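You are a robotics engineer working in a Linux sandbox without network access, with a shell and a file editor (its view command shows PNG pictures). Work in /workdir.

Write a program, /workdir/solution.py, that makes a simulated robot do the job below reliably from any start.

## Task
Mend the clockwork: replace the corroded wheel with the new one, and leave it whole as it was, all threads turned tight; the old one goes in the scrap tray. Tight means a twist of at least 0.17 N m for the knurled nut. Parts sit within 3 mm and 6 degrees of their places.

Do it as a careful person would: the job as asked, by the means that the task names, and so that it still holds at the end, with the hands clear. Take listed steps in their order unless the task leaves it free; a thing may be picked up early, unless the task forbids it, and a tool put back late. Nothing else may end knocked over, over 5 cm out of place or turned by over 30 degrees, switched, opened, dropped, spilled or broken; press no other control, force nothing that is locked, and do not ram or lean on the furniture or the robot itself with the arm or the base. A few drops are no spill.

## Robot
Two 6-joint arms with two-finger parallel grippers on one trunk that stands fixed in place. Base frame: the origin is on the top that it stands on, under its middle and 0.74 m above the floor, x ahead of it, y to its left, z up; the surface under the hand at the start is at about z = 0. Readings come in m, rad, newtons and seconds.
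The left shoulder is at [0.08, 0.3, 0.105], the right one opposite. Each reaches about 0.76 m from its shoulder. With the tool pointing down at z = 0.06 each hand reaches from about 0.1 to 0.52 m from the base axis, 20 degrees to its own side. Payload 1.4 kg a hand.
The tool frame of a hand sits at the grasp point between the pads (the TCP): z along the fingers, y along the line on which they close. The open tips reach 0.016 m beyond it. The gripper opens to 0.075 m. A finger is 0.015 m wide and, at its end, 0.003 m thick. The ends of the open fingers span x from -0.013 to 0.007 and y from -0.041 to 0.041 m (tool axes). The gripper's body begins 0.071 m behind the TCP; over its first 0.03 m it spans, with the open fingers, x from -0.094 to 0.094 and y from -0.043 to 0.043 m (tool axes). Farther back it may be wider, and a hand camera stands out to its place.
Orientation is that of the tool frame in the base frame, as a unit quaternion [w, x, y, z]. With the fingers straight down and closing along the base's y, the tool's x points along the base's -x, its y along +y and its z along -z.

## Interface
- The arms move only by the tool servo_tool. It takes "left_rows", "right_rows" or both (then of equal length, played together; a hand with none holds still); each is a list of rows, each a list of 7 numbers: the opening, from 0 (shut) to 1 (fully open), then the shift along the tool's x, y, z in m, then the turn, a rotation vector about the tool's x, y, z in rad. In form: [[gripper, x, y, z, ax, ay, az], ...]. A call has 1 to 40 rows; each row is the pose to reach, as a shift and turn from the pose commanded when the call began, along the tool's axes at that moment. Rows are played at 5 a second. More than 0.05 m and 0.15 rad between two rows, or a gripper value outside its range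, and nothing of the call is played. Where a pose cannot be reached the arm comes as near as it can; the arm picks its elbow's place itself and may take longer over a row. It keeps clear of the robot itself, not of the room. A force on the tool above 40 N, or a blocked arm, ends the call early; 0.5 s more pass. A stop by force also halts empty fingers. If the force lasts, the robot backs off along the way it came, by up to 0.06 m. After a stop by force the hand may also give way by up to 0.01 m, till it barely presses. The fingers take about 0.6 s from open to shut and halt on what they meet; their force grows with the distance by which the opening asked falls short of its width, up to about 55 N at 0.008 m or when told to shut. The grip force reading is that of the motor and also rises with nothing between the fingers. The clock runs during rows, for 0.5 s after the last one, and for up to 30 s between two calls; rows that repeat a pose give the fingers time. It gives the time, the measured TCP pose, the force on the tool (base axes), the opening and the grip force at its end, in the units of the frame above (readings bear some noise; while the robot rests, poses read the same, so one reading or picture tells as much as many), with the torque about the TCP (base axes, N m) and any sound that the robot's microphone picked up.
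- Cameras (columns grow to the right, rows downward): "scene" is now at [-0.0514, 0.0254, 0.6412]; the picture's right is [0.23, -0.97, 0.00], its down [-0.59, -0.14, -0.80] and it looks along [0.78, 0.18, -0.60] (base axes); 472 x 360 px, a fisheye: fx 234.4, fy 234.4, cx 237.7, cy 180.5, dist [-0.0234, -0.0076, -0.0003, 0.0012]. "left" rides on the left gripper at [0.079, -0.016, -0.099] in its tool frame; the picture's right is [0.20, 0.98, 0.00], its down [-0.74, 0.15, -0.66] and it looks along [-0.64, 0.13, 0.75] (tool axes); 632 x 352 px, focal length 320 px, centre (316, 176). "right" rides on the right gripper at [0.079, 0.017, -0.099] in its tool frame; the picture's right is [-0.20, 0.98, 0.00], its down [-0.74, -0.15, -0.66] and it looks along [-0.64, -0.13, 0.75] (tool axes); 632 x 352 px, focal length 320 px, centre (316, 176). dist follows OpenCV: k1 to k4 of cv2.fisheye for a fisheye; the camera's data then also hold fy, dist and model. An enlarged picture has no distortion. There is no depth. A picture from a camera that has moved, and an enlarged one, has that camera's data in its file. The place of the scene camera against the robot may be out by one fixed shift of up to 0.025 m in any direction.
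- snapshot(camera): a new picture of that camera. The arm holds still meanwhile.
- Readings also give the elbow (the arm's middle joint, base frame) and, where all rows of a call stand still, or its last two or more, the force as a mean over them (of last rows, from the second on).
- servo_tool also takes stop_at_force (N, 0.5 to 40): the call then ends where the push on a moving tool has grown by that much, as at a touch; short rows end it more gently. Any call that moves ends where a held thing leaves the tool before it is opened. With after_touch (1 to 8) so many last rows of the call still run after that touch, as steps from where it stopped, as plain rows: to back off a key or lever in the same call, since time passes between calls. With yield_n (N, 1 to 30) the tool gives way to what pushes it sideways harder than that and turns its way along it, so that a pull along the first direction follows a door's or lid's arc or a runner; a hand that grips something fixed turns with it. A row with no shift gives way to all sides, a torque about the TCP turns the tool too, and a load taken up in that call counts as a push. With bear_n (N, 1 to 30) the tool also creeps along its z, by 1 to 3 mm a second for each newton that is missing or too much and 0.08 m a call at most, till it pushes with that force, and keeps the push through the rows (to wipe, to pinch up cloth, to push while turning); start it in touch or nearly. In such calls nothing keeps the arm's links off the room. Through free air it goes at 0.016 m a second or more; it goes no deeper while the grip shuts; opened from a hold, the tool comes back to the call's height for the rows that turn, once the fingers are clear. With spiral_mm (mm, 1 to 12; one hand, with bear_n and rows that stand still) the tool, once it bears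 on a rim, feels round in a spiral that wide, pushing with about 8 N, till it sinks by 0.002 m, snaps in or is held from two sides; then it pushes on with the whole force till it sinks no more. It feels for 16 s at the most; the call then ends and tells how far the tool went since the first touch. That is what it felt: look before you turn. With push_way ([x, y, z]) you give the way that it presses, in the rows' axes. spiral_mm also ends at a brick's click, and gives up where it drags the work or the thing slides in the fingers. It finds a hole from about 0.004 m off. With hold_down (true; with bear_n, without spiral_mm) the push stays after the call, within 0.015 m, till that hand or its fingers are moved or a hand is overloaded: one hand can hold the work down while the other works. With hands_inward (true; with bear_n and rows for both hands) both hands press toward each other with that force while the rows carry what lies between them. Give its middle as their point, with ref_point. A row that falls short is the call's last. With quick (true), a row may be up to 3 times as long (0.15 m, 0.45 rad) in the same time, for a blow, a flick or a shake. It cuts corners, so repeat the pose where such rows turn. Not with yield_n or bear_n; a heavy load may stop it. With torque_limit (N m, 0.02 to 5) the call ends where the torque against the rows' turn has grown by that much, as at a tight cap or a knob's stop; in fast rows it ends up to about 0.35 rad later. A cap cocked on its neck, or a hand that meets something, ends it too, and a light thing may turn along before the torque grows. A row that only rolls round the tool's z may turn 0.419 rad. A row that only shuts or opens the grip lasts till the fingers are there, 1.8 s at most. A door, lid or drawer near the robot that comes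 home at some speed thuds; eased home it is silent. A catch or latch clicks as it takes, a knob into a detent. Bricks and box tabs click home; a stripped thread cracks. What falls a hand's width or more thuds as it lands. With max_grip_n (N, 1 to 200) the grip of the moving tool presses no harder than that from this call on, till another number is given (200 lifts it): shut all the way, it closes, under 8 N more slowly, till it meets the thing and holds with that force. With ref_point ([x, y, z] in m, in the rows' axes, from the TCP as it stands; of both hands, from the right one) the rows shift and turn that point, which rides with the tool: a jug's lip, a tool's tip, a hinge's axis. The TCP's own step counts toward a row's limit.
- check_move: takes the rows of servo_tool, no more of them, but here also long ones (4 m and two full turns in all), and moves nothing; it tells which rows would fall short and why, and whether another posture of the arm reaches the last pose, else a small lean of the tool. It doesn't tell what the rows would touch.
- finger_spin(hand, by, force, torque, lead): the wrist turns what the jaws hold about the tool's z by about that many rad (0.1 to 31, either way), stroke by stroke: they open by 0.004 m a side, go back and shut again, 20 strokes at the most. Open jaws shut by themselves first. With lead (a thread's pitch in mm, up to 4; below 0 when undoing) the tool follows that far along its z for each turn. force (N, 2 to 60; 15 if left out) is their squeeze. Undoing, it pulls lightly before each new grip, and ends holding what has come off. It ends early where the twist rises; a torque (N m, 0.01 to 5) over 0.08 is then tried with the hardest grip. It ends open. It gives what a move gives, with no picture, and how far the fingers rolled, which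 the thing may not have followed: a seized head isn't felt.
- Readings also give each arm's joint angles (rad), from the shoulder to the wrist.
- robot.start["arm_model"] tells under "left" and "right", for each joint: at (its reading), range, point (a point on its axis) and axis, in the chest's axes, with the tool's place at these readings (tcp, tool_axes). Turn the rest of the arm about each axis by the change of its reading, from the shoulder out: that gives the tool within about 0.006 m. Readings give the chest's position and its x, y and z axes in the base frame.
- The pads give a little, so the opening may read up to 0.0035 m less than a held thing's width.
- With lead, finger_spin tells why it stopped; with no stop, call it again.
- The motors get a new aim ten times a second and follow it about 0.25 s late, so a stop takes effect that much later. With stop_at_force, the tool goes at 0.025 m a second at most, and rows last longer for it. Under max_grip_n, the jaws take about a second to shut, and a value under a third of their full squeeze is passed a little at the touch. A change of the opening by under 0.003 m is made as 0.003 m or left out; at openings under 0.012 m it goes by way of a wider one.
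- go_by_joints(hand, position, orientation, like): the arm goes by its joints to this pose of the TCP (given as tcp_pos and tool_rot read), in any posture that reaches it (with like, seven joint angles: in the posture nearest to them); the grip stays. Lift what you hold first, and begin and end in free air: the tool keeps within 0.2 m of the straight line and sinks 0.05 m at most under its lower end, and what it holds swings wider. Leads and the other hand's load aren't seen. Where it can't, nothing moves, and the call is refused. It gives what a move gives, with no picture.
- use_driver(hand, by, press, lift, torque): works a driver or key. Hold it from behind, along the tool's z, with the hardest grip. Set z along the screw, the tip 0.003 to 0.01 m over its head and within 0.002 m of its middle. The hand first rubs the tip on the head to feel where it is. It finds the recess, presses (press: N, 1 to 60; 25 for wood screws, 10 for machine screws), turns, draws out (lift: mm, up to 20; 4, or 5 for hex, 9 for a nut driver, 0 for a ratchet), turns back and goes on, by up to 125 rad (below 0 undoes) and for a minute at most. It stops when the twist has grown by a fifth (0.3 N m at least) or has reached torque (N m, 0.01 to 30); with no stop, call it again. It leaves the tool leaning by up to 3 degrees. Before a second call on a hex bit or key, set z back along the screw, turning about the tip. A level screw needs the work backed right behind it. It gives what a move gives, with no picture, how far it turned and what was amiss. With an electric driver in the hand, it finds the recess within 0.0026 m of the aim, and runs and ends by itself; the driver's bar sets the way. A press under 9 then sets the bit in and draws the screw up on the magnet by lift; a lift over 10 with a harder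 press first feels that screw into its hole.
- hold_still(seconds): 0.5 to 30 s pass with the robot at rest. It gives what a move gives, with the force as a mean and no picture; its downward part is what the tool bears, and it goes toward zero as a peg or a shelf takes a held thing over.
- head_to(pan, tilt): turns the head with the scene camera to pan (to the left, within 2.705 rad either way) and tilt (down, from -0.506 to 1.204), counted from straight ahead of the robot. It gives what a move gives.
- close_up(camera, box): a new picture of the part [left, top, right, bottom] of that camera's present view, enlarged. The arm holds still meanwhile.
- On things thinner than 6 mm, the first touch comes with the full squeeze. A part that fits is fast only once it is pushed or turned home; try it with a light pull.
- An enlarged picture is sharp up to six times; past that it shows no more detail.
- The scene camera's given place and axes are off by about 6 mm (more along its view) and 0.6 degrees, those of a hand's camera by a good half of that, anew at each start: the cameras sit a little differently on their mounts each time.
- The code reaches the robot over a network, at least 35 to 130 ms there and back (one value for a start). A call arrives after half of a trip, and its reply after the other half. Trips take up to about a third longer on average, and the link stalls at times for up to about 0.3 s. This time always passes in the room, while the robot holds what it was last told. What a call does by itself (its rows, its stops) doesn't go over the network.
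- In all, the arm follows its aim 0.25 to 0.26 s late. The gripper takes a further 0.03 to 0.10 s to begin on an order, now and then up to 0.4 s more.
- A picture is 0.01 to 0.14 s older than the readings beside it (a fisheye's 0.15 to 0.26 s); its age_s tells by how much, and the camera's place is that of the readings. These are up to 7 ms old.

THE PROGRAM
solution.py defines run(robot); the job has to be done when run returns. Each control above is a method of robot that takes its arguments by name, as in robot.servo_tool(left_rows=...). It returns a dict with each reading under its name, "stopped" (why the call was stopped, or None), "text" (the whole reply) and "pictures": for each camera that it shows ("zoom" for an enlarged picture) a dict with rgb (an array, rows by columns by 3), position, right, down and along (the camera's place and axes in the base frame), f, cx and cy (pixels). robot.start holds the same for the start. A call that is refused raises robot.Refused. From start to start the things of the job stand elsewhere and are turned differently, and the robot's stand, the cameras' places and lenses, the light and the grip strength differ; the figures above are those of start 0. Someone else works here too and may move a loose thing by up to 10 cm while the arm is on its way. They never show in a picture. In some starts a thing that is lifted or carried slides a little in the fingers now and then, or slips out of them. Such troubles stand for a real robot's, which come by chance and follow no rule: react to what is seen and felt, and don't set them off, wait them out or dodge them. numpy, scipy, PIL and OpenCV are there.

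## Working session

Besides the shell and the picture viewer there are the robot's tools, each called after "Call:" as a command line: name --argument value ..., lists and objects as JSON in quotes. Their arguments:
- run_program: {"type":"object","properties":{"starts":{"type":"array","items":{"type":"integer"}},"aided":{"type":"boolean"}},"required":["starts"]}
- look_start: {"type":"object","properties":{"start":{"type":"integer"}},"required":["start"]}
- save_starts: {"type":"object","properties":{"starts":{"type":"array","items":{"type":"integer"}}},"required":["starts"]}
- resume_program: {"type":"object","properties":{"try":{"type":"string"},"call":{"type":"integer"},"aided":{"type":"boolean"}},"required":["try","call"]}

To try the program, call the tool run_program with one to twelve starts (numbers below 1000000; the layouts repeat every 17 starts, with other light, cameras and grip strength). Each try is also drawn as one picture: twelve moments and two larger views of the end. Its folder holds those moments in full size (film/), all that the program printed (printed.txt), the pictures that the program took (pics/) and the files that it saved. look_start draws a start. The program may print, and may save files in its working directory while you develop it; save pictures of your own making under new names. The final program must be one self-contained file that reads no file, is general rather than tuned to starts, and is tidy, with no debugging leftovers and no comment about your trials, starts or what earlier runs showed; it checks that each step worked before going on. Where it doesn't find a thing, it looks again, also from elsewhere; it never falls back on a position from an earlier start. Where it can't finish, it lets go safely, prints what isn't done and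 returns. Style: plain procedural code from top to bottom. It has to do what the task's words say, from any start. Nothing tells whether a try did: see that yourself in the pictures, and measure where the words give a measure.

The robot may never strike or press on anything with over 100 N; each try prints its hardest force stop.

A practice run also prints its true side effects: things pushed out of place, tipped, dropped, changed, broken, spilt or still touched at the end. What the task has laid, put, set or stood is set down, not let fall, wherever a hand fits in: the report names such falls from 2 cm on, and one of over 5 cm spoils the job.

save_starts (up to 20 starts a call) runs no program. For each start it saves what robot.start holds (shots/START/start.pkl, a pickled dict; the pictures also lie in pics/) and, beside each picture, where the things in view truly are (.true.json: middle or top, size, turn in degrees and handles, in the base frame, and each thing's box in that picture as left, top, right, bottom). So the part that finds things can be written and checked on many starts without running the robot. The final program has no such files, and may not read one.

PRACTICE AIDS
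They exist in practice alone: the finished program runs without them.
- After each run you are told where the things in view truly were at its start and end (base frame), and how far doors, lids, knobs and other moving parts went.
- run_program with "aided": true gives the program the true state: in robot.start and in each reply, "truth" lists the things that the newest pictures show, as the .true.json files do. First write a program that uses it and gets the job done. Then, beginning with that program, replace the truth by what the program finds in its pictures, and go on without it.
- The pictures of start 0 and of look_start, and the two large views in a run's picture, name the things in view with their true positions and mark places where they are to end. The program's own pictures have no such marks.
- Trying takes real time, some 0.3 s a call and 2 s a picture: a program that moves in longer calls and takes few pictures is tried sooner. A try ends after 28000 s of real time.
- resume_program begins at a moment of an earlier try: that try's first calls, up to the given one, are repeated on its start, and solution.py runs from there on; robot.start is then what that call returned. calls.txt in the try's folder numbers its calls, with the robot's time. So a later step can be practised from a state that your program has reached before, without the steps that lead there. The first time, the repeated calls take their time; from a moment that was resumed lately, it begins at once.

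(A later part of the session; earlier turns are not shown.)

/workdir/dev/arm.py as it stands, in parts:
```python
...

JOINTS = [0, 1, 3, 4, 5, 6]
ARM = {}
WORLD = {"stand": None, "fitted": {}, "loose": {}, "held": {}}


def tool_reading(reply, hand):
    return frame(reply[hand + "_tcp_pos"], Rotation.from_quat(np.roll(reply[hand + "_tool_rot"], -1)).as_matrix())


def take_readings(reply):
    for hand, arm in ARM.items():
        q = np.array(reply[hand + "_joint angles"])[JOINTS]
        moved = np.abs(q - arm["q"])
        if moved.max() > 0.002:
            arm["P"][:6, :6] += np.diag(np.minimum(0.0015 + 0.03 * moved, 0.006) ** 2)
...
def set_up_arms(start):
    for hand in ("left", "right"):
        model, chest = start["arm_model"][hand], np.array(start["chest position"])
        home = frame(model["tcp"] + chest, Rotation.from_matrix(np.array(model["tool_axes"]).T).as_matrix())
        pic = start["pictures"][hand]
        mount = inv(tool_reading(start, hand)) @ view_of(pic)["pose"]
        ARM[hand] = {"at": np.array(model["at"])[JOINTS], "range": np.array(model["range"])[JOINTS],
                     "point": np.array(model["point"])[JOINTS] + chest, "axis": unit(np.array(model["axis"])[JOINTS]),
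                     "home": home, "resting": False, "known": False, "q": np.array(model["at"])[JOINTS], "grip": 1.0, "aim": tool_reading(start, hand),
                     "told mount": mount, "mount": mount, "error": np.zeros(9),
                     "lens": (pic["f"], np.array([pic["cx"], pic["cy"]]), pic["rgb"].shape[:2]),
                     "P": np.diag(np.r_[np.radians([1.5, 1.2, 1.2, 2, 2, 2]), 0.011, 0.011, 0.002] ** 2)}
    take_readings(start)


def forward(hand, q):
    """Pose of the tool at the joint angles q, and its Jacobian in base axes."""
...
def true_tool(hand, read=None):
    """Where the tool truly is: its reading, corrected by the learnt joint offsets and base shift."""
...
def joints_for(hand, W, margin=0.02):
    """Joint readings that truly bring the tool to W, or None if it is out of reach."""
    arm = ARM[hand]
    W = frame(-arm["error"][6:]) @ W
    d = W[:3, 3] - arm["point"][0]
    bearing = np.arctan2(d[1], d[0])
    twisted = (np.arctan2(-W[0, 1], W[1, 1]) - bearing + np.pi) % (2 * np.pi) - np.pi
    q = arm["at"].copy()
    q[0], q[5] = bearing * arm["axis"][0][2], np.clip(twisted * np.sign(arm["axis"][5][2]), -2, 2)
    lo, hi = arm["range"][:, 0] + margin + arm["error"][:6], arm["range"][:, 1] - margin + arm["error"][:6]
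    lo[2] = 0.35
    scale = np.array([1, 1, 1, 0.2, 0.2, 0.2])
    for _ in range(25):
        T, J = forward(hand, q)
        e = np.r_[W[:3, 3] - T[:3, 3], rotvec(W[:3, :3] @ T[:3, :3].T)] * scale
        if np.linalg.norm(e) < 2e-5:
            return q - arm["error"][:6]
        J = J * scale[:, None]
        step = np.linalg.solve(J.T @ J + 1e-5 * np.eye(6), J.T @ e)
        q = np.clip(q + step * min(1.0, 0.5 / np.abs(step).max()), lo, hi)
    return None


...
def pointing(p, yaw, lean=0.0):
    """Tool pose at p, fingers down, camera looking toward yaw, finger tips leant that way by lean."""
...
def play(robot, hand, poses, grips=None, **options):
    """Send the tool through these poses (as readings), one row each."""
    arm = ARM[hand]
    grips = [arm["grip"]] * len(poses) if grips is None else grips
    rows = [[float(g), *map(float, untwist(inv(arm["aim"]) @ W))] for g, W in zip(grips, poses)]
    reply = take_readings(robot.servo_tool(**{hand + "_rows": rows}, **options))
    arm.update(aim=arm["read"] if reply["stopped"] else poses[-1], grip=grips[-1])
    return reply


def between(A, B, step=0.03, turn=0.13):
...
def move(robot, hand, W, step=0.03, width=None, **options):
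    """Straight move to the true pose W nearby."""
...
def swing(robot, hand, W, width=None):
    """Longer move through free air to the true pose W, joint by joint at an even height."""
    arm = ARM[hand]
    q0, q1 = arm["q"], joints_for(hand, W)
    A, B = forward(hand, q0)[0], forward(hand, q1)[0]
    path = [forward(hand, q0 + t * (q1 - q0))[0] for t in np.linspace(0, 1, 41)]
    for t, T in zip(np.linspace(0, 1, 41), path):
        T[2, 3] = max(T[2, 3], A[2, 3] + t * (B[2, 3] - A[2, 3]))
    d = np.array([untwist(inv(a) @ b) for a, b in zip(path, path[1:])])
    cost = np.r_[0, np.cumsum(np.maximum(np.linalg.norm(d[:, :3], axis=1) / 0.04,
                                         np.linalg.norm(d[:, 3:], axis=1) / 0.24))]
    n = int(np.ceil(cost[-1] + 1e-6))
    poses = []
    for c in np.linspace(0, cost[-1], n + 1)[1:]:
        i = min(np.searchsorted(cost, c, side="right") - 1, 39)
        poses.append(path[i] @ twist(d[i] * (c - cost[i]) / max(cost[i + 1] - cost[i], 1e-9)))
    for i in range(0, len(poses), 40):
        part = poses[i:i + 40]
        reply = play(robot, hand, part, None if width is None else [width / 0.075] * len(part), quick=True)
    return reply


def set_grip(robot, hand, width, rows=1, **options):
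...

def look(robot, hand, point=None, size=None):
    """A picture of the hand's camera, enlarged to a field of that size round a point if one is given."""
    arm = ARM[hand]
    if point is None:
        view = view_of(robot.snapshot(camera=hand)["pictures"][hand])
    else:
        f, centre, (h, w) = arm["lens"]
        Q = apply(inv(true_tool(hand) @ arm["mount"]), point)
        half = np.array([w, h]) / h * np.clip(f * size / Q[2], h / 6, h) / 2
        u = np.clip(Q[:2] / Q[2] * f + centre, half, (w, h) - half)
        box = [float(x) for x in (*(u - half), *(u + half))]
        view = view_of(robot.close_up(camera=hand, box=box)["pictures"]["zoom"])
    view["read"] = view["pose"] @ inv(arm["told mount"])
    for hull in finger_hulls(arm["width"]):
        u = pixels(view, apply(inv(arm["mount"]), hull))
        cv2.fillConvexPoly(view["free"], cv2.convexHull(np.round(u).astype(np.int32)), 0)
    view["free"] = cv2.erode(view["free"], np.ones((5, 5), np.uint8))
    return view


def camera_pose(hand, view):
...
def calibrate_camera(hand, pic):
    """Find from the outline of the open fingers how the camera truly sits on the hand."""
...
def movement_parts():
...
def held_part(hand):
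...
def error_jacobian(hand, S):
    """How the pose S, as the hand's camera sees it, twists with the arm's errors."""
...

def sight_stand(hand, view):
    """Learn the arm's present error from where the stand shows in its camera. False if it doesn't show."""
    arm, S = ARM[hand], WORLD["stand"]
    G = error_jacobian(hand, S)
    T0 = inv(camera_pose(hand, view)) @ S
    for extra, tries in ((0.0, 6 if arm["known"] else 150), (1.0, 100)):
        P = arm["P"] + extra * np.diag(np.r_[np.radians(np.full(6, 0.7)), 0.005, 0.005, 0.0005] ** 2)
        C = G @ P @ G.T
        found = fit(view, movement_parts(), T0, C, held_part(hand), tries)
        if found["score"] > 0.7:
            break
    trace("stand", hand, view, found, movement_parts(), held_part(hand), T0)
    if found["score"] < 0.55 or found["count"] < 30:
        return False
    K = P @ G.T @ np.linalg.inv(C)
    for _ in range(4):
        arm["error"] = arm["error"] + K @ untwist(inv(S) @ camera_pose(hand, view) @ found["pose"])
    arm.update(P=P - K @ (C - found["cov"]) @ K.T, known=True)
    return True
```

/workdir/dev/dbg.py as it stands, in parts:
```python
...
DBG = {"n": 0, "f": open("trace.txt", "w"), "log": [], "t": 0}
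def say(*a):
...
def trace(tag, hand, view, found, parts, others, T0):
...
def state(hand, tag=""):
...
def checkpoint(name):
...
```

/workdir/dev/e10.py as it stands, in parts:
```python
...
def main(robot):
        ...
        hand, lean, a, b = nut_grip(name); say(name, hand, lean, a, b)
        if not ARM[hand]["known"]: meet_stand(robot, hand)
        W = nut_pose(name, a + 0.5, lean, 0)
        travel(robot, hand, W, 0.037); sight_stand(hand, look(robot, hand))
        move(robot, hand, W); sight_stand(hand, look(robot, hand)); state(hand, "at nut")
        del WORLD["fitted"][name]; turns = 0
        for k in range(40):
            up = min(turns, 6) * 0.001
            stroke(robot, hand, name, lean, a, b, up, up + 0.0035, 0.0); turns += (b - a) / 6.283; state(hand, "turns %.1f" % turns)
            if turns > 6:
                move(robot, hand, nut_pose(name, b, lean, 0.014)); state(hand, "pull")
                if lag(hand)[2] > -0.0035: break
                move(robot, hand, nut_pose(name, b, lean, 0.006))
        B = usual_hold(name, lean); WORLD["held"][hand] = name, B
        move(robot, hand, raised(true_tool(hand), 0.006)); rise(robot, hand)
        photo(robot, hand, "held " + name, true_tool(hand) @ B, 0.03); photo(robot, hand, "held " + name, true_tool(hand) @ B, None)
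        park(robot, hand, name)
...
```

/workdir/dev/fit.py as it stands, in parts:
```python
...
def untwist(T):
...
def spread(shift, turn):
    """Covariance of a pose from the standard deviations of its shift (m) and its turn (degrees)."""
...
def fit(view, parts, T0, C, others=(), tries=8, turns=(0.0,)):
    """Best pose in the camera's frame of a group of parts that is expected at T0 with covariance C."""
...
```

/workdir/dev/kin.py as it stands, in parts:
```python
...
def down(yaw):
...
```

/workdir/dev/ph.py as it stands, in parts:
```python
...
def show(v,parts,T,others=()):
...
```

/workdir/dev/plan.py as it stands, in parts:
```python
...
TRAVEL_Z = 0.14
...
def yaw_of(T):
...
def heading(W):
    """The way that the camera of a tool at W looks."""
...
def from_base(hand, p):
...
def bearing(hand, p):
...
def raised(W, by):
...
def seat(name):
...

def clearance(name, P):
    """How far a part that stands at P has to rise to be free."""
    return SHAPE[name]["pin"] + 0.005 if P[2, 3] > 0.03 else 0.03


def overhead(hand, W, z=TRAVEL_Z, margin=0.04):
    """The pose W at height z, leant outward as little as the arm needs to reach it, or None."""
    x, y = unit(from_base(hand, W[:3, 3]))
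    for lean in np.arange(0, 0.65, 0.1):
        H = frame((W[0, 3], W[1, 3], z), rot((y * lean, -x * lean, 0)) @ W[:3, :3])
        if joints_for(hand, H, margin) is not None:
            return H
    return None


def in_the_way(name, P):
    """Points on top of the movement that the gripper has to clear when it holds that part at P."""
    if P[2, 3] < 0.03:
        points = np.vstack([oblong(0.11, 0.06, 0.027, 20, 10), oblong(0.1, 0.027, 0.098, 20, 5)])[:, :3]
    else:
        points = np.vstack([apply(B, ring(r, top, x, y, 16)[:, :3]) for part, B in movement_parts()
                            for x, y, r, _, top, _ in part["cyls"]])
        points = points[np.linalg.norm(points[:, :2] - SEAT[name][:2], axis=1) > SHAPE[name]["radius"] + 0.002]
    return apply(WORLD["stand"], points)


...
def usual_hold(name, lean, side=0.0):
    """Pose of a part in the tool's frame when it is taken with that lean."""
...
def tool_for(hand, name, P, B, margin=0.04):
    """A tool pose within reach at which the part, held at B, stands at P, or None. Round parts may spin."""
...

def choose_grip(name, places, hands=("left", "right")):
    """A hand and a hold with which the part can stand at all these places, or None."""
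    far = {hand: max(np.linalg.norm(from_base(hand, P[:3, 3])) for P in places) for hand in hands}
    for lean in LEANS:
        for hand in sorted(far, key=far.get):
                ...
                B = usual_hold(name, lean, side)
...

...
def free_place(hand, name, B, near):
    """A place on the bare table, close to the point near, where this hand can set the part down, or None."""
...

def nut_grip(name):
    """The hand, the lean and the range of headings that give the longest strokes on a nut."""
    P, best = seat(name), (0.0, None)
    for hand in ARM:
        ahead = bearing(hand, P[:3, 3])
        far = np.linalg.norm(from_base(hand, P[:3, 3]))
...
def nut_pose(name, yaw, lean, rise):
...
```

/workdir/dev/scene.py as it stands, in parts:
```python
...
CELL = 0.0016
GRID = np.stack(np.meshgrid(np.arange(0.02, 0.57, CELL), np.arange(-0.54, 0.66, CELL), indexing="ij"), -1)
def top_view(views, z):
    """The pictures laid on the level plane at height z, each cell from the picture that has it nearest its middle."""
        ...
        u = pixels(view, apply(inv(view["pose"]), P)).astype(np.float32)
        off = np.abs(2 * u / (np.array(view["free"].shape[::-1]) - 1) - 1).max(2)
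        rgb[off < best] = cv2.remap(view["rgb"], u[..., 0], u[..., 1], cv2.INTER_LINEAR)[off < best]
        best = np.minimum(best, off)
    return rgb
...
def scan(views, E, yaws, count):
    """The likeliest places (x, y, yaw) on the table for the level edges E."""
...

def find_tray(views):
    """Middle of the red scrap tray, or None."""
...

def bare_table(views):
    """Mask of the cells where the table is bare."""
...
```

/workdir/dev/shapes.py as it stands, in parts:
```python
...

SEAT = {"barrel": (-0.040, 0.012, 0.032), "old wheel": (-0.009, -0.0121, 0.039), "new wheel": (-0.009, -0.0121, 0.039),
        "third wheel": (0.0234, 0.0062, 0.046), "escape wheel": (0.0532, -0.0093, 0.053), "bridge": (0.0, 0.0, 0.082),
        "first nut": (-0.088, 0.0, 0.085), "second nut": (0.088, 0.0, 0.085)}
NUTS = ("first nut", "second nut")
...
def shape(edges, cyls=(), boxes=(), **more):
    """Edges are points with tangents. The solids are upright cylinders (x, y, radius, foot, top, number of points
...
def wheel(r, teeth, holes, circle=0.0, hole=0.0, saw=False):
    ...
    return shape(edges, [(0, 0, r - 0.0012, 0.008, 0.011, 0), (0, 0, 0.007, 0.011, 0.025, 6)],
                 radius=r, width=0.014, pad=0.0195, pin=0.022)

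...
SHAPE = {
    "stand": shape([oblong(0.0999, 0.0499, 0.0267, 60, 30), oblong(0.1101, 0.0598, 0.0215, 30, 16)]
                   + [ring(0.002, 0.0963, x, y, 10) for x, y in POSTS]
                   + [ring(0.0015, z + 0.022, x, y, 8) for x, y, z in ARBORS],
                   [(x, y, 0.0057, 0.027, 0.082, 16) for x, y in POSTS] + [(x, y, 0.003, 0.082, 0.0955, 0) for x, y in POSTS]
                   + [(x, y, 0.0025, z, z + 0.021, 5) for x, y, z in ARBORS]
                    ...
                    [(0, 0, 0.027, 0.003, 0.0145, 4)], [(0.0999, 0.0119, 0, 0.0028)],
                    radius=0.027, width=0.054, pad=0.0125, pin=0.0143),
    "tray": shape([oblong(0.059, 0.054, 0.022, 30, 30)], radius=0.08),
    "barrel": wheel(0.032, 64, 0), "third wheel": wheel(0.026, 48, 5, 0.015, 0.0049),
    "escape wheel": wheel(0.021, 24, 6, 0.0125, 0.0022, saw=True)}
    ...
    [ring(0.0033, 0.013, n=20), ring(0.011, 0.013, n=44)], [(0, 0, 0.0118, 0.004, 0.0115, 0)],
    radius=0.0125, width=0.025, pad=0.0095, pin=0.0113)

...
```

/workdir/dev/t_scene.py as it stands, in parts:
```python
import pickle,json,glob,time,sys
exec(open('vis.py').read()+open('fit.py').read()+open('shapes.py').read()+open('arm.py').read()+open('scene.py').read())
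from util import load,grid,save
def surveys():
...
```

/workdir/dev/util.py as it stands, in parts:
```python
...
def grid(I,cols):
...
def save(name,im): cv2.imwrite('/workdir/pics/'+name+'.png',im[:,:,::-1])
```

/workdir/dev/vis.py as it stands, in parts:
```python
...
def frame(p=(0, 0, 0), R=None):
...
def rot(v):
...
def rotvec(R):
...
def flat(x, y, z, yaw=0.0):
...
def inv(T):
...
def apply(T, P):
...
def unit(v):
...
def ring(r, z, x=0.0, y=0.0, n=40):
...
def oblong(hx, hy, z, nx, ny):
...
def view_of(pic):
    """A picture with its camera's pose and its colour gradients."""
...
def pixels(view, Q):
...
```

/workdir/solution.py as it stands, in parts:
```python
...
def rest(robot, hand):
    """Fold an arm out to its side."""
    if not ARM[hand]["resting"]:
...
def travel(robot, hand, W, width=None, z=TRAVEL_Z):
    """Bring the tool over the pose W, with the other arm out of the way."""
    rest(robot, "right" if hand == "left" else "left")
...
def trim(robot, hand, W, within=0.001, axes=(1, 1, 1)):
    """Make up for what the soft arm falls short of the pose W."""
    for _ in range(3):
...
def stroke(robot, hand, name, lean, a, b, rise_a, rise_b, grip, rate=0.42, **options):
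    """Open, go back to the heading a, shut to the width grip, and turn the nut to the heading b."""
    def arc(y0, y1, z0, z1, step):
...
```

```bash
cd /workdir/dev; cp -r /workdir/dev /workdir/dev_old1; python3 - <<'E'
import re
s=open('arm.py').read()
s=s.replace('''JOINTS = [0, 1, 3, 4, 5, 6]
ARM = {}
WORLD = {"stand": None, "fitted": {}, "loose": {}, "held": {}}
''','''JOINTS = [0, 1, 3, 4, 5, 6]
ARM = {}
WORLD = {}


class Mishap(Exception):
    """A step did not work out."""


def need(thing, complaint):
    if thing is None or thing is False or thing is np.False_:
        raise Mishap(complaint)
    return thing
''')
s=s.replace('''    arm.update(aim=arm["read"] if reply["stopped"] else poses[-1], grip=grips[-1])
    return reply
''','''    arm.update(aim=arm["read"] if reply["stopped"] else poses[-1], grip=grips[-1])
    need(not reply["stopped"] or "torque_limit" in options, "the arm was stopped")
    return reply
''')
s=s.replace('''    q0, q1 = arm["q"], joints_for(hand, W)
''','''    q0, q1 = arm["q"], need(joints_for(hand, W, 0.0), "out of reach")
''')
i=s.index('def sight_stand')
s=s[:i]+'''def sight_stand(hand, view):
    """Learn the arm's present error from where the stand shows in its camera. False if it doesn't show."""
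    arm, S = ARM[hand], WORLD["stand"]
    G = error_jacobian(hand, S)
    T0 = inv(camera_pose(hand, view)) @ S
    for extra, tries in ((0.0, 6 if arm["known"] else 150), (1.0, 100)):
        P = arm["P"] + extra * np.diag(np.r_[np.radians(np.full(6, 0.7)), 0.005, 0.005, 0.0005] ** 2)
        C = G @ P @ G.T
        found = fit(view, movement_parts(), T0, C, held_part(hand), tries)
        if found["score"] > 0.52:
            break
    trace("stand", hand, view, found, movement_parts(), held_part(hand), T0)
    if found["score"] < 0.45 or found["count"] < 30:
        return False
    K = P @ G.T @ np.linalg.inv(C)
    for _ in range(4):
        arm["error"] = arm["error"] + K @ untwist(inv(S) @ camera_pose(hand, view) @ found["pose"])
    arm.update(P=P - K @ (C - found["cov"]) @ K.T, known=True)
    return True


def fit_part(view, name, T0, C, others=(), tries=6):
    """Fit a part that is expected at T0 in the camera's frame; if it fits poorly, try it turned about its axis."""
    parts = [(SHAPE[name], np.eye(4))]
    found = fit(view, parts, T0, C, others, tries)
    if found["score"] < 0.7:
        found = max(found, fit(view, parts, T0, C, others, max(tries // 2, 60 // len(SHAPE[name]["turns"])), SHAPE[name]["turns"]),
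                    key=lambda found: found["merit"])
    trace(name, "", view, found, parts, others, T0)
    return found


def in_axes(C, R):
    """The covariance C of a pose, given along the axes of a frame that is turned by R."""
    return np.kron(np.eye(2), R.T) @ C @ np.kron(np.eye(2), R)


def field(name):
    return None if name == "bridge" else 2.4 * SHAPE[name]["radius"] + 0.004


def sight_held(robot, hand):
    """See how the part sits between the fingers."""
    arm, (name, B) = ARM[hand], WORLD["held"][hand]
    if abs(arm["width"] - SHAPE[name]["width"] + 0.0013) > 0.0035:
        del WORLD["held"][hand]
        raise Mishap("it is not in the fingers")
    view = look(robot, hand, apply(true_tool(hand) @ B, (0, 0, 0.01)), field(name))
    for slid in (1, 4):
        C = in_axes(spread(np.array([0.0012 * slid, 0.0007, 0.0012 * slid]), (1, 2.5 * slid, 3)), B[:3, :3])
        found = fit_part(view, name, inv(arm["mount"]) @ B, C, tries=4 * slid ** 2)
        if found["score"] > 0.55:
            break
    need(found["score"] > 0.45, "it doesn't show in the fingers")
    WORLD["held"][hand] = name, arm["mount"] @ found["pose"]
    return view


def sight_part(robot, hand, name, P, shift, tilt):
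    """Where a part that is expected at P, give or take that shift and tilt, stands for this hand, or None."""
    size = None if name == "bridge" else field(name) + 4 * shift
    view = look(robot, hand, apply(P, (0, 0, 0.01)), size)
    camera = camera_pose(hand, view)
    others = [(part, inv(camera) @ WORLD["stand"] @ B) for part, B in movement_parts()[1:] if part is not SHAPE[name]]
    C = spread(np.array([shift, shift, 0.6 * shift]), (tilt, tilt, 4))
    found = fit_part(view, name, inv(camera) @ P, C, others, 6 if shift < 0.004 else 40)
    return camera @ found["pose"] if found["score"] > 0.5 and found["count"] > 25 else None
'''
s=s.replace('''    if point is None:
        view =''','''    if size is None:
        view =''').replace("round a point if one is given","round a point if a size is given")
open('arm.py','w').write(s)

s=open('shapes.py').read()
s=s.replace('''radius=r, width=0.014, pad=0.0195, pin=0.022)''','''radius=r, width=0.014, pad=0.0195, pin=0.022, turns=np.arange(0, 2 * np.pi / np.gcd(teeth, holes), 0.13))''')
s=s.replace('''width=0.054, pad=0.0125, pin=0.0143)''','''width=0.054, pad=0.0125, pin=0.0143, turns=[0.0])''')
s=s.replace('''width=0.025, pad=0.0095, pin=0.0113)''','''width=0.025, pad=0.0095, pin=0.0113, turns=[0.0])''')
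s=s.replace('''    "tray": shape([oblong(0.059, 0.054, 0.022, 30, 30)], radius=0.08),
''','''    "tray": {"radius": 0.08},
''')
open('shapes.py','w').write(s)

s=open('scene.py').read()
s=s.replace('''        off = np.abs(2 * u / (np.array(view["free"].shape[::-1]) - 1) - 1).max(2)
''','''        off = np.abs(2 * u / (np.array(view["free"].shape[::-1]) - 1) - 1).max(2)
        off[cv2.remap(view["free"], u[..., 0], u[..., 1], cv2.INTER_NEAREST) == 0] = 1
''')
i,j=s.index('def find_tray'),s.index('def bare_table')
s=s[:i]+'''def tray_in(views):
    """Pose of the floor of the red scrap tray, or None."""
    rgb = top_view(views, 0.016).astype(np.float32)
    r, g, b = np.moveaxis(rgb + 10, 2, 0)
    red = (r > 1.8 * g) & (g < 1.25 * b)
    area = cv2.blur(np.float32(1.4 * red - 0.4 * rgb.any(2)), (int(0.115 / CELL),) * 2)
    return flat(*GRID[area > area.max() - 0.005].mean(0), 0.004) if area.max() > 0.3 else None


'''+s[j:]
open('scene.py','w').write(s)

s=open('plan.py').read()
s=s.replace('''def clearance(name, P):
    """How far a part that stands at P has to rise to be free."""
    return SHAPE[name]["pin"] + 0.005 if P[2, 3] > 0.03 else 0.03
''','''def on_stand(P):
    return (np.abs(apply(inv(WORLD["stand"]), P[:3, 3])[:2]) < (0.11, 0.06)).all()


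def clearance(name, P):
    """How far a part that stands at P has to rise to be free."""
    return SHAPE[name]["pin"] + 0.006 if on_stand(P) else 0.03
''')
s=s.replace("    if P[2, 3] < 0.03:\n","    if not on_stand(P):\n")
s=s.replace('''        if joints_for(hand, H, margin) is not None:
            return H''','''        if hand in WORLD["held"] and WORLD["held"][hand][0] == "bridge":
            H = raised(H, 0.1 * abs((H @ WORLD["held"][hand][1])[2, 0]))
        if joints_for(hand, H, margin) is not None:
            return H''')
open('plan.py','w').write(s)
E
cat > job.py <<'E'


# ---------------------------------------------------------------- going about

def rise(robot, hand):
    W = true_tool(hand)
    if W[2, 3] < TRAVEL_Z - 0.006:
        move(robot, hand, need(overhead(hand, W, margin=0.0), "no way up"))


def rest(robot, hand):
    """Fold an arm out to its side."""
    if not ARM[hand]["resting"]:
        rise(robot, hand)
        way = 1.4 if hand == "left" else -1.4
        x, y = ARM[hand]["point"][0][:2] + 0.19 * np.array([np.cos(way), np.sin(way)])
        swing(robot, hand, pointing((x, y, 0.155), way))
        ARM[hand]["resting"] = True


def travel(robot, hand, W, width=None, z=TRAVEL_Z):
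    """Bring the tool over the pose W, with the other arm out of the way."""
    rest(robot, "right" if hand == "left" else "left")
    rise(robot, hand)
    ARM[hand]["resting"] = False
    swing(robot, hand, need(overhead(hand, W, z, 0.02), "out of reach"), width)


def lag(hand):
    """How far the tool is from where it was sent, which tells how hard it presses."""
    return (ARM[hand]["read"] - ARM[hand]["aim"])[:3, 3]


def nudge(robot, hand, shift, turn=(0, 0, 0), about=(0, 0, 0), **options):
    """Send the tool on from where it was last sent, by a shift and a turn about a point."""
    D = frame(np.add(about, shift), rot(turn)) @ frame(np.negative(about))
    return move(robot, hand, D @ true_tool(hand, ARM[hand]["aim"]), **options)


def trim(robot, hand, W):
    """Make up for what the soft arm falls short of the pose W."""
    for _ in range(3):
        short = (W - true_tool(hand))[:3, 3]
        if not 0.001 < np.linalg.norm(short) < 0.008 or np.linalg.norm(lag(hand)) > 0.007:
            break
        nudge(robot, hand, 0.8 * short)


# ---------------------------------------------------------------- searching with the head

def head_zoom(robot, point, size):
    pic = WORLD["lens"]
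    Q = apply(inv(WORLD["head"] @ view_of(pic)["pose"]), point)
    half = max(pic["f"] * size / 2 / np.linalg.norm(Q), 30)
    u = unit(Q[:2]) * np.arccos(unit(Q)[2]) * pic["f"] + (pic["cx"], pic["cy"])
    u = np.clip(u, half, np.array(pic["rgb"].shape[1::-1]) - half)
    box = [float(x) for x in (*(u - half), *(u + half))]
    view = view_of(robot.close_up(camera="scene", box=box)["pictures"]["zoom"])
    view["pose"] = WORLD["head"] @ view["pose"]
    return view


def survey(robot):
    """With both arms out of the way, enlarged pictures of the whole table."""
    for hand in ARM:
        rest(robot, hand)
    robot.head_to(pan=0.0, tilt=0.95)
    WORLD["lens"] = robot.snapshot(camera="scene")["pictures"]["scene"]
    return [head_zoom(robot, (x, y, 0), 0.43) for x in (0.19, 0.39) for y in (-0.33, 0.03, 0.39)]


def find_stand(robot, views):
    """Find the stand, and from its size in the picture how high the head's camera truly is."""
    E = [oblong(0.0999, 0.0499, 0.0267, 16, 8), oblong(0.1101, 0.0598, 0.0215, 12, 6)]
    if "bridge" in WORLD["fitted"]:
        E += [oblong(0.0999, 0.0119, 0.085, 12, 1), ring(0.026, 0.098, n=20)]
    for x, y, yaw, _ in scan(views, np.vstack(E), np.arange(0, np.pi, 0.04), 3):
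        view = head_zoom(robot, (x, y, 0.05), 0.27)
        S = flat(x, y, 0, yaw)
        ray = np.r_[unit(apply(inv(S), view["pose"][:3, 3])), 0, 0, 0]
        C = spread(0.005, (0.8, 0.8, 2.5)) + 0.018 ** 2 * np.outer(ray, ray)
        found = fit(view, movement_parts(), inv(view["pose"]) @ S, C, tries=24, turns=(0, np.pi))
        trace("head stand", "", view, found, movement_parts(), (), inv(view["pose"]) @ S)
        if found["score"] > 0.45:
            S = view["pose"] @ found["pose"]
            WORLD.update(stand=flat(*S[:2, 3], 0, yaw_of(S)), head=raised(WORLD["head"], -S[2, 3]))
            for view in views:
                view["pose"] = raised(view["pose"], -S[2, 3])
            return True
    return False


def is_corroded(view, T):
    u = np.round(pixels(view, apply(T, ring(0.026, 0.011)[:, :3]))).astype(int)
    u = np.clip(u, 0, np.array(view["free"].shape[::-1]) - 1)
    r, g, _ = np.median(view["rgb"][u[:, 1], u[:, 0]], 0)
    return g > r


def find_part(robot, views, name):
    """Search the table for a part. Its pose, or None."""
    if name == "bridge":
        places = scan(views, SHAPE[name]["edges"][::2], np.arange(0, np.pi, 0.04), 3)
    else:
        places = scan(views, ring(SHAPE[name]["radius"] - 0.001, 0.011), [0], 8)
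    best = (0.42, None)
    for x, y, yaw, _ in places:
        if any(np.hypot(x - P[0, 3], y - P[1, 3]) < 0.015 for other, P in WORLD["loose"].items() if other != "tray"):
            continue
        P = flat(x, y, 0, yaw)
        view = head_zoom(robot, (x, y, 0.01), field(name) or 0.26)
        ray = np.r_[unit(apply(inv(P), view["pose"][:3, 3])), 0, 0, 0]
        C = spread(0.002, (6, 6, 4)) + 0.008 ** 2 * np.outer(ray, ray)
        found = fit_part(view, name, inv(view["pose"]) @ P, C, tries=12)
        P = view["pose"] @ found["pose"]
        if SHAPE[name] is SHAPE["old wheel"] and is_corroded(view, found["pose"]) != (name == "old wheel"):
            continue
        if found["score"] > best[0]:
            best = (found["score"], P)
        if best[0] > 0.6:
            break
    return best[1]


def search(robot, name=None):
    """Look over the table for the stand, the tray, the bare places and that part."""
    for _ in range(2):
        views = survey(robot)
        if not find_stand(robot, views):
            continue
        WORLD["bare"] = bare_table(views)
        tray = tray_in(views)
        if tray is not None:
            WORLD["loose"]["tray"] = tray
        if name is None:
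            return
        WORLD["loose"].pop(name, None)
        P = find_part(robot, views, name)
        say("search", name, None if P is None else untwist(P), "stand", untwist(WORLD["stand"]), "tray", None if tray is None else tray[:2, 3])
        if P is not None:
            WORLD["loose"][name] = P
            return
    raise Mishap("it is nowhere to be seen")


# ---------------------------------------------------------------- taking and setting down

def meet_stand(robot, hand):
    """Let a hand that has not seen the stand yet have a look at the whole of it."""
    if not ARM[hand]["known"]:
        S = WORLD["stand"]
        yaw = yaw_of(S) + np.pi / 2
        yaw += np.pi * (np.cos(yaw - bearing(hand, S[:3, 3])) < 0)
        out = from_base(hand, S[:3, 3])
        p = S[:2, 3] - 0.035 * np.array([np.cos(yaw), np.sin(yaw)]) - unit(out) * max(np.linalg.norm(out) - 0.4, 0)
        travel(robot, hand, pointing((*p, 0), yaw), None, 0.16)
        check_stand(robot, hand)


def check_stand(robot, hand, view=None):
    if not sight_stand(hand, view or look(robot, hand)):
        WORLD["in doubt"] = True
        raise Mishap("the stand is not where it was")


def opening(name):
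    return SHAPE[name]["width"] + 0.014


def reach_fitted(robot, hand, name, W):
    """Bring the open fingers round a part of the movement."""
    meet_stand(robot, hand)
    travel(robot, hand, W, opening(name))
    check_stand(robot, hand)
    move(robot, hand, raised(W, 0.018))
    check_stand(robot, hand)
    move(robot, hand, W, 0.01)
    check_stand(robot, hand)
    trim(robot, hand, W)


def reach_loose(robot, hand, name, B):
    """Bring the open fingers round a loose part, looking at it again and again on the way down."""
    P = WORLD["loose"].pop(name)
    W = need(tool_for(hand, name, P, B), "out of reach")
    travel(robot, hand, W, opening(name))
    for shift, tilt, height in ((0.012, 5, 0.045), (0.003, 3, 0.02), (0.002, 2, 0.0)):
        P = need(sight_part(robot, hand, name, P, shift, tilt), "it is not where it was")
        W = need(tool_for(hand, name, P, B, 0.02), "out of reach")
        move(robot, hand, raised(W, height), 0.02 if height else 0.01)
    P = need(sight_part(robot, hand, name, P, 0.002, 2), "it is not where it was")
    trim(robot, hand, frame((P @ inv(inv(W) @ P))[:3, 3], W[:3, :3]))
    return P


def lift(robot, hand, name, P):
    """Shut the fingers on the part at P and draw it off."""
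    set_grip(robot, hand, 0)
    WORLD["fitted"].pop(name, None)
    WORLD["held"][hand] = name, inv(true_tool(hand)) @ P
    state(hand, "shut on " + name)
    nudge(robot, hand, (0, 0, clearance(name, P) + 0.003), step=0.01)
    sight_held(robot, hand)
    rise(robot, hand)


def take(robot, name, goals):
    """Pick a part up, with a hand that can also bring it to the goals if there is one."""
    if name not in WORLD["fitted"] and name not in WORLD["loose"]:
        search(robot, name)
    P = WORLD["loose"][name] if name in WORLD["loose"] else WORLD["stand"] @ WORLD["fitted"][name]
    if name in NUTS and goals:
        hand, lean, _, _ = need(nut_grip(name), "out of reach")
        grip = (hand, usual_hold(name, lean)) if tool_for(hand, name, P, usual_hold(name, lean), 0.09) is not None else None
    else:
        grip = choose_grip(name, [P] + goals)
    hand, B = need(grip or choose_grip(name, [P]), "out of reach")
    say("take", name, hand, untwist(B))
    if name in WORLD["fitted"]:
        reach_fitted(robot, hand, name, tool_for(hand, name, P, B))
    else:
        if np.linalg.norm(from_base(hand, WORLD["stand"][:3, 3])) < 0.5:
            meet_stand(robot, hand)
        P = reach_loose(robot, hand, name, B)
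    lift(robot, hand, name, P)
    return hand


def let_go(robot, hand):
    """Ease the pressure, open the fingers and draw them up. Returns where the part was left."""
    name, B = WORLD["held"][hand]
    P = true_tool(hand) @ B
    nudge(robot, hand, 0.6 * lag(hand))
    set_grip(robot, hand, opening(name))
    del WORLD["held"][hand]
    nudge(robot, hand, (0, 0, 0.025), step=0.013)
    return P


def set_down(robot, hand, P):
    """Stand the held part at P on the table or in the tray."""
    name, B = WORLD["held"][hand]
    travel(robot, hand, need(tool_for(hand, name, P, B), "out of reach"))
    sight_held(robot, hand)
    W = need(tool_for(hand, name, P, WORLD["held"][hand][1], 0.02), "out of reach")
    move(robot, hand, raised(W, 0.016))
    move(robot, hand, raised(W, -0.004), 0.007)
    for _ in range(6):
        state(hand, "down")
        if lag(hand)[2] > 0.005:
            break
        nudge(robot, hand, (0, 0, -0.003))
    need(lag(hand)[2] > 0.004, "nothing to stand it on")
    P = let_go(robot, hand)
    WORLD["loose"][name] = need(sight_part(robot, hand, name, P, 0.003, 3), "it is not where it was set down")
    say("set down", name, untwist(WORLD["loose"][name]))


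def park(robot, hand):
    name, B = WORLD["held"][hand]
    set_down(robot, hand, need(free_place(hand, name, B, seat(name)[:3, 3]), "no room to set it down"))


def scrap(robot, hand):
    """Lay the held wheel in the scrap tray."""
    name, B = WORLD["held"][hand]
    tray = need(WORLD["loose"].get("tray"), "the tray is nowhere to be seen")
    W = need(tool_for(hand, name, tray, B), "out of reach")
    travel(robot, hand, frame(-0.06 * np.array([np.cos(heading(W)), np.sin(heading(W)), 0])) @ W, z=0.16)
    view = look(robot, hand)
    blank(view, apply(inv(ARM[hand]["mount"]) @ B, ring(0.032, 0.01)[:, :3]))
    view["pose"] = camera_pose(hand, view)
    seen = tray_in([view])
    say("tray", tray[:2, 3], None if seen is None else seen[:2, 3]); cv2.imwrite("tray.jpg", top_view([view], 0.016)[::-1, ::-1, ::-1])
    if seen is None or np.linalg.norm((seen - tray)[:3, 3]) > 0.035:
        search(robot)
        raise Mishap("the tray is not where it was")
    set_down(robot, hand, seen)
    P = WORLD["loose"][name]
    need(np.linalg.norm((P - seen)[:2, 3]) < 0.025 and P[2, 2] > 0.98, "it does not lie flat in the tray")


# ---------------------------------------------------------------- fitting a part on its pins

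def shrunk(v, by):
    return unit(v) * max(np.linalg.norm(v) - by, 0)


def misfit(hand, goal):
    """Where the held part is, the level shift and the turn that put it over the goal, and how far its holes are off."""
    name, B = WORLD["held"][hand]
    now = true_tool(hand) @ B
    shift, turn = (goal - now)[:3, 3] * (1, 1, 0), rotvec(goal[:3, :3] @ now[:3, :3].T)
    turn = np.r_[shrunk(turn[:2], 0.012), turn[2] * (name == "bridge")]
    return now[:3, 3], shift, turn, np.linalg.norm(shift) + 0.07 * abs(turn[2]) + 0.03 * np.linalg.norm(turn[:2])


def watch(robot, hand):
    view = sight_held(robot, hand)
    check_stand(robot, hand, view if WORLD["held"][hand][0] == "bridge" else None)


def thread_on(robot, hand):
    """Lower the held part, steering by the pictures, till its pins have entered it."""
    name, B = WORLD["held"][hand]
    meet_stand(robot, hand)
    travel(robot, hand, need(tool_for(hand, name, seat(name), B), "out of reach"))
    watch(robot, hand)
    B, pin = WORLD["held"][hand][1], SHAPE[name]["pin"]
    W = need(tool_for(hand, name, seat(name), B, 0.02), "out of reach")
    goal = W @ B
    move(robot, hand, raised(W, pin + 0.011), 0.02)
    blocked = 0
    for _ in range(24):
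        watch(robot, hand)
        p, shift, turn, off = misfit(hand, goal)
        above = p[2] - goal[2, 3] - pin
        say("thread", name, "above %.1f off %.1f" % (above * 1e3, off * 1e3), (shift[:2] * 1e3).round(1), np.degrees(turn).round(1), "lag", (lag(hand) * 1e3).round(1))
        if above < -0.003:
            need(off < 0.003, "it went down beside its pin")
            return goal
        if lag(hand)[2] > 0.0055:
            blocked += 1
            drop = -0.009 if blocked % 3 == 0 else 0.0
        elif off < 0.0007:
            drop = np.clip(above - 0.002, 0.004, 0.006)
        else:
            drop = np.clip(above - 0.003, 0.0, 0.005)
        nudge(robot, hand, 0.8 * shift - (0, 0, drop), 0.8 * turn, p, step=0.003)
        for _ in range(3 if above - drop > 0.001 else 0):
            p, shift, turn, off = misfit(hand, goal)
            if off > 0.0004:
                nudge(robot, hand, shift, turn, p)
    raise Mishap("it does not go on")


def check_seated(robot, hand, name, P):
    check_stand(robot, hand)
    P = need(sight_part(robot, hand, name, P, 0.002, 2), "it is not where it was put")
    B = inv(WORLD["stand"]) @ P
    say("seated", name, ((B[:3, 3] - SEAT[name]) * 1e3).round(1), np.degrees(B[:2, 2]).round(1))
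    if np.linalg.norm(B[:3, 3] - SEAT[name]) > 0.0025 or B[2, 2] < np.cos(0.09):
        WORLD["loose"][name] = P
        raise Mishap("it is not on its seat")
    WORLD["fitted"][name] = flat(*SEAT[name], yaw_of(B))


def put_on(robot, hand):
    """Slide the held wheel or bridge down onto its seat."""
    name = WORLD["held"][hand][0]
    goal = thread_on(robot, hand)
    for _ in range(3):
        height = (true_tool(hand) @ WORLD["held"][hand][1] - goal)[2, 3]
        nudge(robot, hand, (0, 0, lag(hand)[2] - height - 0.006), step=0.004)
        watch(robot, hand)
        state(hand, "pressed")
        if (true_tool(hand) @ WORLD["held"][hand][1] - goal)[2, 3] < 0.0015:
            break
    check_seated(robot, hand, name, let_go(robot, hand))


# ---------------------------------------------------------------- the nuts

def arc(hand, name, lean, a, b, rise_a, rise_b, step):
    """Tool poses that turn a nut from the heading a to the heading b."""
    n = max(1, int(np.ceil(abs(b - a) / step)))
    poses = [nut_pose(name, a + (b - a) * t, lean, rise_a + (rise_b - rise_a) * t) for t in np.arange(1, n + 1) / n]
    return [forward(hand, need(joints_for(hand, W, -0.03), "out of reach"))[0] for W in poses]


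def heading_near(hand, middle):
    return (heading(true_tool(hand, ARM[hand]["aim"])) - middle + np.pi) % (2 * np.pi) - np.pi + middle


def stroke(robot, hand, name, lean, a, b, rise_a, rise_b, grip):
    """Open, go back to the heading a, shut to the width grip, and turn the nut to the heading b."""
    back = arc(hand, name, lean, heading_near(hand, (a + b) / 2), a, rise_a, rise_a, 0.42)
    turn = arc(hand, name, lean, a, b, rise_a, rise_b, 0.42) if a != b else []
    grips = [0.035 / 0.075] * (len(back) + 2) + [grip / 0.075] * (len(turn) + 1)
    play(robot, hand, [ARM[hand]["aim"]] + back + back[-1:] * 2 + turn, grips, quick=True)


def unscrew(robot, name):
    """Turn a nut off its stud and lift it away."""
    hand, lean, a, b = need(nut_grip(name), "out of reach")
    W = need(tool_for(hand, name, seat(name), usual_hold(name, lean)), "out of reach")
    reach_fitted(robot, hand, name, W)
    turns = 0.0
    while turns < 12:
        up = min(turns, 6) * 0.001
        stroke(robot, hand, name, lean, a, b, up, up + 0.0035, 0.0)
        turns += (b - a) / (2 * np.pi)
        state(hand, "turns %.1f" % turns)
        need(ARM[hand]["width"] > 0.02, "the fingers came off it")
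        if turns > 6.6:
            low = true_tool(hand)[2, 3]
            nudge(robot, hand, (0, 0, 0.006))
            state(hand, "pull")
            if true_tool(hand)[2, 3] > low + 0.003:
                lift(robot, hand, name, true_tool(hand) @ usual_hold(name, lean))
                return hand
            nudge(robot, hand, (0, 0, -0.008))
    raise Mishap("it does not come off")


def nut_height(robot, hand, name, guess):
    """How far a nut on its stud stands above its seat."""
    check_stand(robot, hand)
    P = raised(seat(name), guess)
    view = look(robot, hand, apply(P, (0, 0, 0.01)), field(name) + 0.006)
    camera = camera_pose(hand, view)
    found = fit_part(view, name, inv(camera) @ P, spread(np.array([0.0005, 0.0005, 0.003]), 1))
    need(found["score"] > 0.5, "it is not on its stud")
    say("nut", ((camera @ found["pose"] - seat(name))[:3, 3] * 1e3).round(1))
    return (camera @ found["pose"] - seat(name))[2, 3]


def tighten(robot, hand, name, lean, a, b):
    """Turn a nut slowly with the full grip till it is tight. False if the stroke ends before that."""
    stroke(robot, hand, name, lean, b, b, 0.0, 0.0, 0.0)
    play(robot, hand, arc(hand, name, lean, b, a + 0.3, 0.0, 0.0, 0.12), torque_limit=0.13)
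    way = heading_near(hand, (a + b) / 2)
    state(hand, "slow to %.2f of %.2f" % (way, a))
    hard = 0
    while way > a + 0.05 and hard < 6:
        way -= 0.05
        play(robot, hand, arc(hand, name, lean, way, way, 0.0, 0.0, 1))
        torque = -ARM[hand]["moment"] @ ARM[hand]["read"][:3, 2]
        say("torque %.2f lag %.3f" % (torque, rotvec((ARM[hand]["read"] @ inv(ARM[hand]["aim"]))[:3, :3])[2]))
        hard += 6 if torque > 0.42 else torque > 0.3
    return hard >= 6


def screw_on(robot, hand):
    """Put the held nut on its stud and turn it tight."""
    name = WORLD["held"][hand][0]
    _, lean, a, b = need(nut_grip(name, [hand]), "out of reach")
    thread_on(robot, hand)
    nudge(robot, hand, (0, 0, lag(hand)[2] - 0.006), step=0.003)
    watch(robot, hand)
    state(hand, "on stud")
    nudge(robot, hand, 0.6 * lag(hand))
    set_grip(robot, hand, 0.035)
    del WORLD["held"][hand]
    WORLD["fitted"][name] = frame(SEAT[name])
    turn_home(robot, hand, name, lean, a, b)


def turn_home(robot, hand, name, lean, a, b):
    look_from = heading_near(hand, (a + b) / 2)
    height = 0.0065
    for _ in range(8):
        WORLD["fitted"][name] = raised(frame(SEAT[name]), height)
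        height = nut_height(robot, hand, name, height)
        turns = int(min(height - 0.0009, 0.004) / 0.001 * 2 * np.pi / (b - a))
        for _ in range(turns):
            lower = height - 0.001 * (b - a) / (2 * np.pi)
            stroke(robot, hand, name, lean, b, a, height - 0.001, lower - 0.0015, 0.0225)
            height = lower
            state(hand, "fast")
        tight = turns == 0 and (tighten(robot, hand, name, lean, a, b) or tighten(robot, hand, name, lean, a, b))
        stroke(robot, hand, name, lean, look_from, look_from, height, height, 0.035)
        if tight:
            WORLD["fitted"][name] = frame(SEAT[name])
            need(nut_height(robot, hand, name, 0.0) < 0.0015, "it binds before it is home")
            return
    raise Mishap("it does not get tight")


# ---------------------------------------------------------------- the job

def holder(name):
    return next((hand for hand, (held, _) in WORLD["held"].items() if held == name), None)


def take_off(robot, name):
    if name in WORLD["loose"]:
        return
    hand = holder(name) or (unscrew(robot, name) if name in NUTS and name in WORLD["fitted"] else take(robot, name, []))
    park(robot, hand)


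def throw_out(robot, name):
    scrap(robot, holder(name) or take(robot, name, [need(WORLD["loose"].get("tray"), "the tray is nowhere to be seen")]))


def put_back(robot, name):
    if holder(name):
        park(robot, holder(name))
    (screw_on if name in NUTS else put_on)(robot, take(robot, name, [seat(name)]))


STEPS = ([(take_off, name) for name in (*NUTS, "bridge", "escape wheel", "third wheel")] + [(throw_out, "old wheel")]
         + [(put_back, name) for name in ("new wheel", "third wheel", "escape wheel", "bridge", *NUTS)])


def begin(robot):
    WORLD.update(stand=None, head=np.eye(4), loose={}, held={},
                 fitted={name: frame(SEAT[name]) for name in SEAT if name != "new wheel"})
    set_up_arms(robot.start)
    for hand in ARM:
        calibrate_camera(hand, robot.start["pictures"][hand])
    search(robot, "new wheel")


def persist(robot, step, name):
    """Do a step, and begin it anew from how things then are if it goes wrong."""
    for attempt in range(5):
        try:
            if WORLD.pop("in doubt", False):
                search(robot)
            return step(robot, name)
        except Mishap as mishap:
            print(f"{name}: {mishap}")
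            say("MISHAP", name, mishap)
    raise Mishap(name)
E
python3 - <<'E'
s=open('/workdir/dev/arm.py').read()
s=s.replace('''def look(robot, hand, point=None''','''def blank(view, Q):
    """Mark what lies behind these points, given in the camera's frame, as not seen."""
    cv2.fillConvexPoly(view["free"], cv2.convexHull(np.round(pixels(view, Q)).astype(np.int32)), 0)


def look(robot, hand, point=None''')
s=s.replace('''        u = pixels(view, apply(inv(arm["mount"]), hull))
        cv2.fillConvexPoly(view["free"], cv2.convexHull(np.round(u).astype(np.int32)), 0)
''','''        blank(view, apply(inv(arm["mount"]), hull))
''')
open('/workdir/dev/arm.py','w').write(s)
s=open('/workdir/dev/plan.py').read()
s=s.replace("def nut_grip(name):",'def nut_grip(name, hands=("left", "right")):').replace("    for hand in ARM:\n        ahead","    for hand in hands:\n        ahead")
s=s.replace('def choose_grip(name, places, hands=("left", "right")):','def choose_grip(name, places):').replace("for P in places) for hand in hands}","for P in places) for hand in ARM}")
open('/workdir/dev/plan.py','w').write(s)
s=open('/workdir/dev/job.py').read()
s=s.replace('''    P = need(sight_part(robot, hand, name, P, 0.002, 2), "it is not where it was")
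    trim(robot, hand, frame((P @ inv(inv(W) @ P))[:3, 3], W[:3, :3]))
    return P
''','''    seen = need(sight_part(robot, hand, name, P, 0.002, 2), "it is not where it was")
    trim(robot, hand, frame((seen - P)[:3, 3]) @ W)
    return seen
''')
open('/workdir/dev/job.py','w').write(s)
E
cat > full.py <<'E'


def main(robot):
    begin(robot)
    for k, (step, name) in enumerate(STEPS):
        checkpoint("s%d" % k)
        say("=====", step.__name__, name)
        persist(robot, step, name)
    for hand in ARM:
        rest(robot, hand)
    print("done at %.0f s" % DBG["t"])
E
./mk full.py; cat > /tmp/t1.py <<'E'
import os; os.chdir('/workdir/dev'); import sys; sys.path.insert(0,'.')
exec(open('t_scene.py').read().split("if __name__")[0])
for s,V,T in surveys():
    t=tray_in(V); print(s, None if t is None else ((t[:2,3]-T['scrap tray']['centre'][:2])*1e3).round())
E
python3 /tmp/t1.py
```

```text
17 None
19 None
22 [ 7. -5.]
23 None
24 [17.  6.]
25 [ 21. -10.]
26 None
28 [-1. -5.]
29 None
30 [ 8. -5.]
32 [-9.  2.]
33 [ 7. -2.]
```

```bash
cat > /tmp/t1.py <<'E'
import os; os.chdir('/workdir/dev'); import sys; sys.path.insert(0,'.')
exec(open('t_scene.py').read().split("if __name__")[0])
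I=[]
for s,V,T in surveys():
    rgb=top_view(V,0.016); c=np.round((np.array(T['scrap tray']['centre'][:2])-GRID[0,0])/CELL).astype(int)
    crop=np.pad(rgb,((60,60),(60,60),(0,0)))[c[0]:c[0]+120,c[1]:c[1]+120]
    r,g,b=np.moveaxis(crop.astype(float)+10,2,0); red=(r>1.8*g)&(g<1.25*b)
    print(s,np.median(crop[45:75,45:75],(0,1)),np.median(rgb,(0,1)),red.mean())
    I+=[crop,np.dstack([red*255]*3).astype(np.uint8)]
save('m',grid(I,8))
E
python3 /tmp/t1.py
```

```text
17 [78. 24. 16.] [90. 87. 75.] 0.133125
19 [101.  30.  22.] [77. 74. 66.] 0.1770138888888889
22 [159.  51.  42.] [123. 127. 123.] 0.38222222222222224
23 [95. 32. 23.] [74. 74. 65.] 0.13826388888888888
24 [124.  40.  31.] [95. 92. 85.] 0.31243055555555554
25 [139.  45.  36.] [117. 122. 116.] 0.3590277777777778
26 [105.  31.  21.] [98. 94. 81.] 0.05986111111111111
28 [192.  73.  62.] [132. 130. 122.] 0.3427777777777778
29 [110.  34.  25.] [81. 78. 69.] 0.17465277777777777
30 [103.  37.  28.] [82. 85. 77.] 0.22736111111111112
32 [106.  34.  25.] [96. 94. 84.] 0.19722222222222222
33 [162.  49.  38.] [138. 135. 123.] 0.2607638888888889
```

View /workdir/pics/m.png

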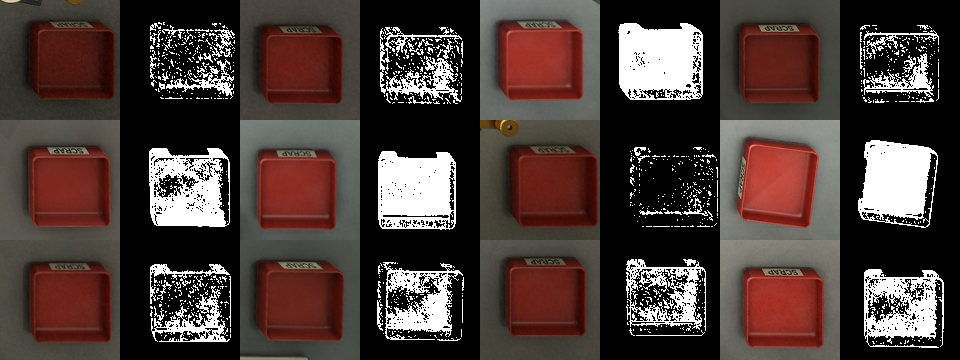

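```bash
cd /workdir/dev; sed -i 's/red = (r > 1.8 \* g) & (g < 1.25 \* b)/red = (r > 1.7 * g) \& (g - b < 0.25 * (r - b))/' scene.py; cat > /tmp/t1.py <<'E'
import os; os.chdir('/workdir/dev'); import sys; sys.path.insert(0,'.')
exec(open('t_scene.py').read().split("if __name__")[0])
for s,V,T in surveys():
    t=tray_in(V); print(s, None if t is None else ((t[:2,3]-T['scrap tray']['centre'][:2])*1e3).round(),end='; ')
E
python3 /tmp/t1.py; ./mk full.py
```

```text
17 [ 4. 23.]; 19 [13.  4.]; 22 [7. 5.]; 23 [12. -1.]; 24 [17. 16.]; 25 [21. -6.]; 26 [17. 26.]; 28 [ 6. -2.]; 29 [ 9. 17.]; 30 [8. 4.]; 32 [ 1. 10.]; 33 [18.  5.]; 
```

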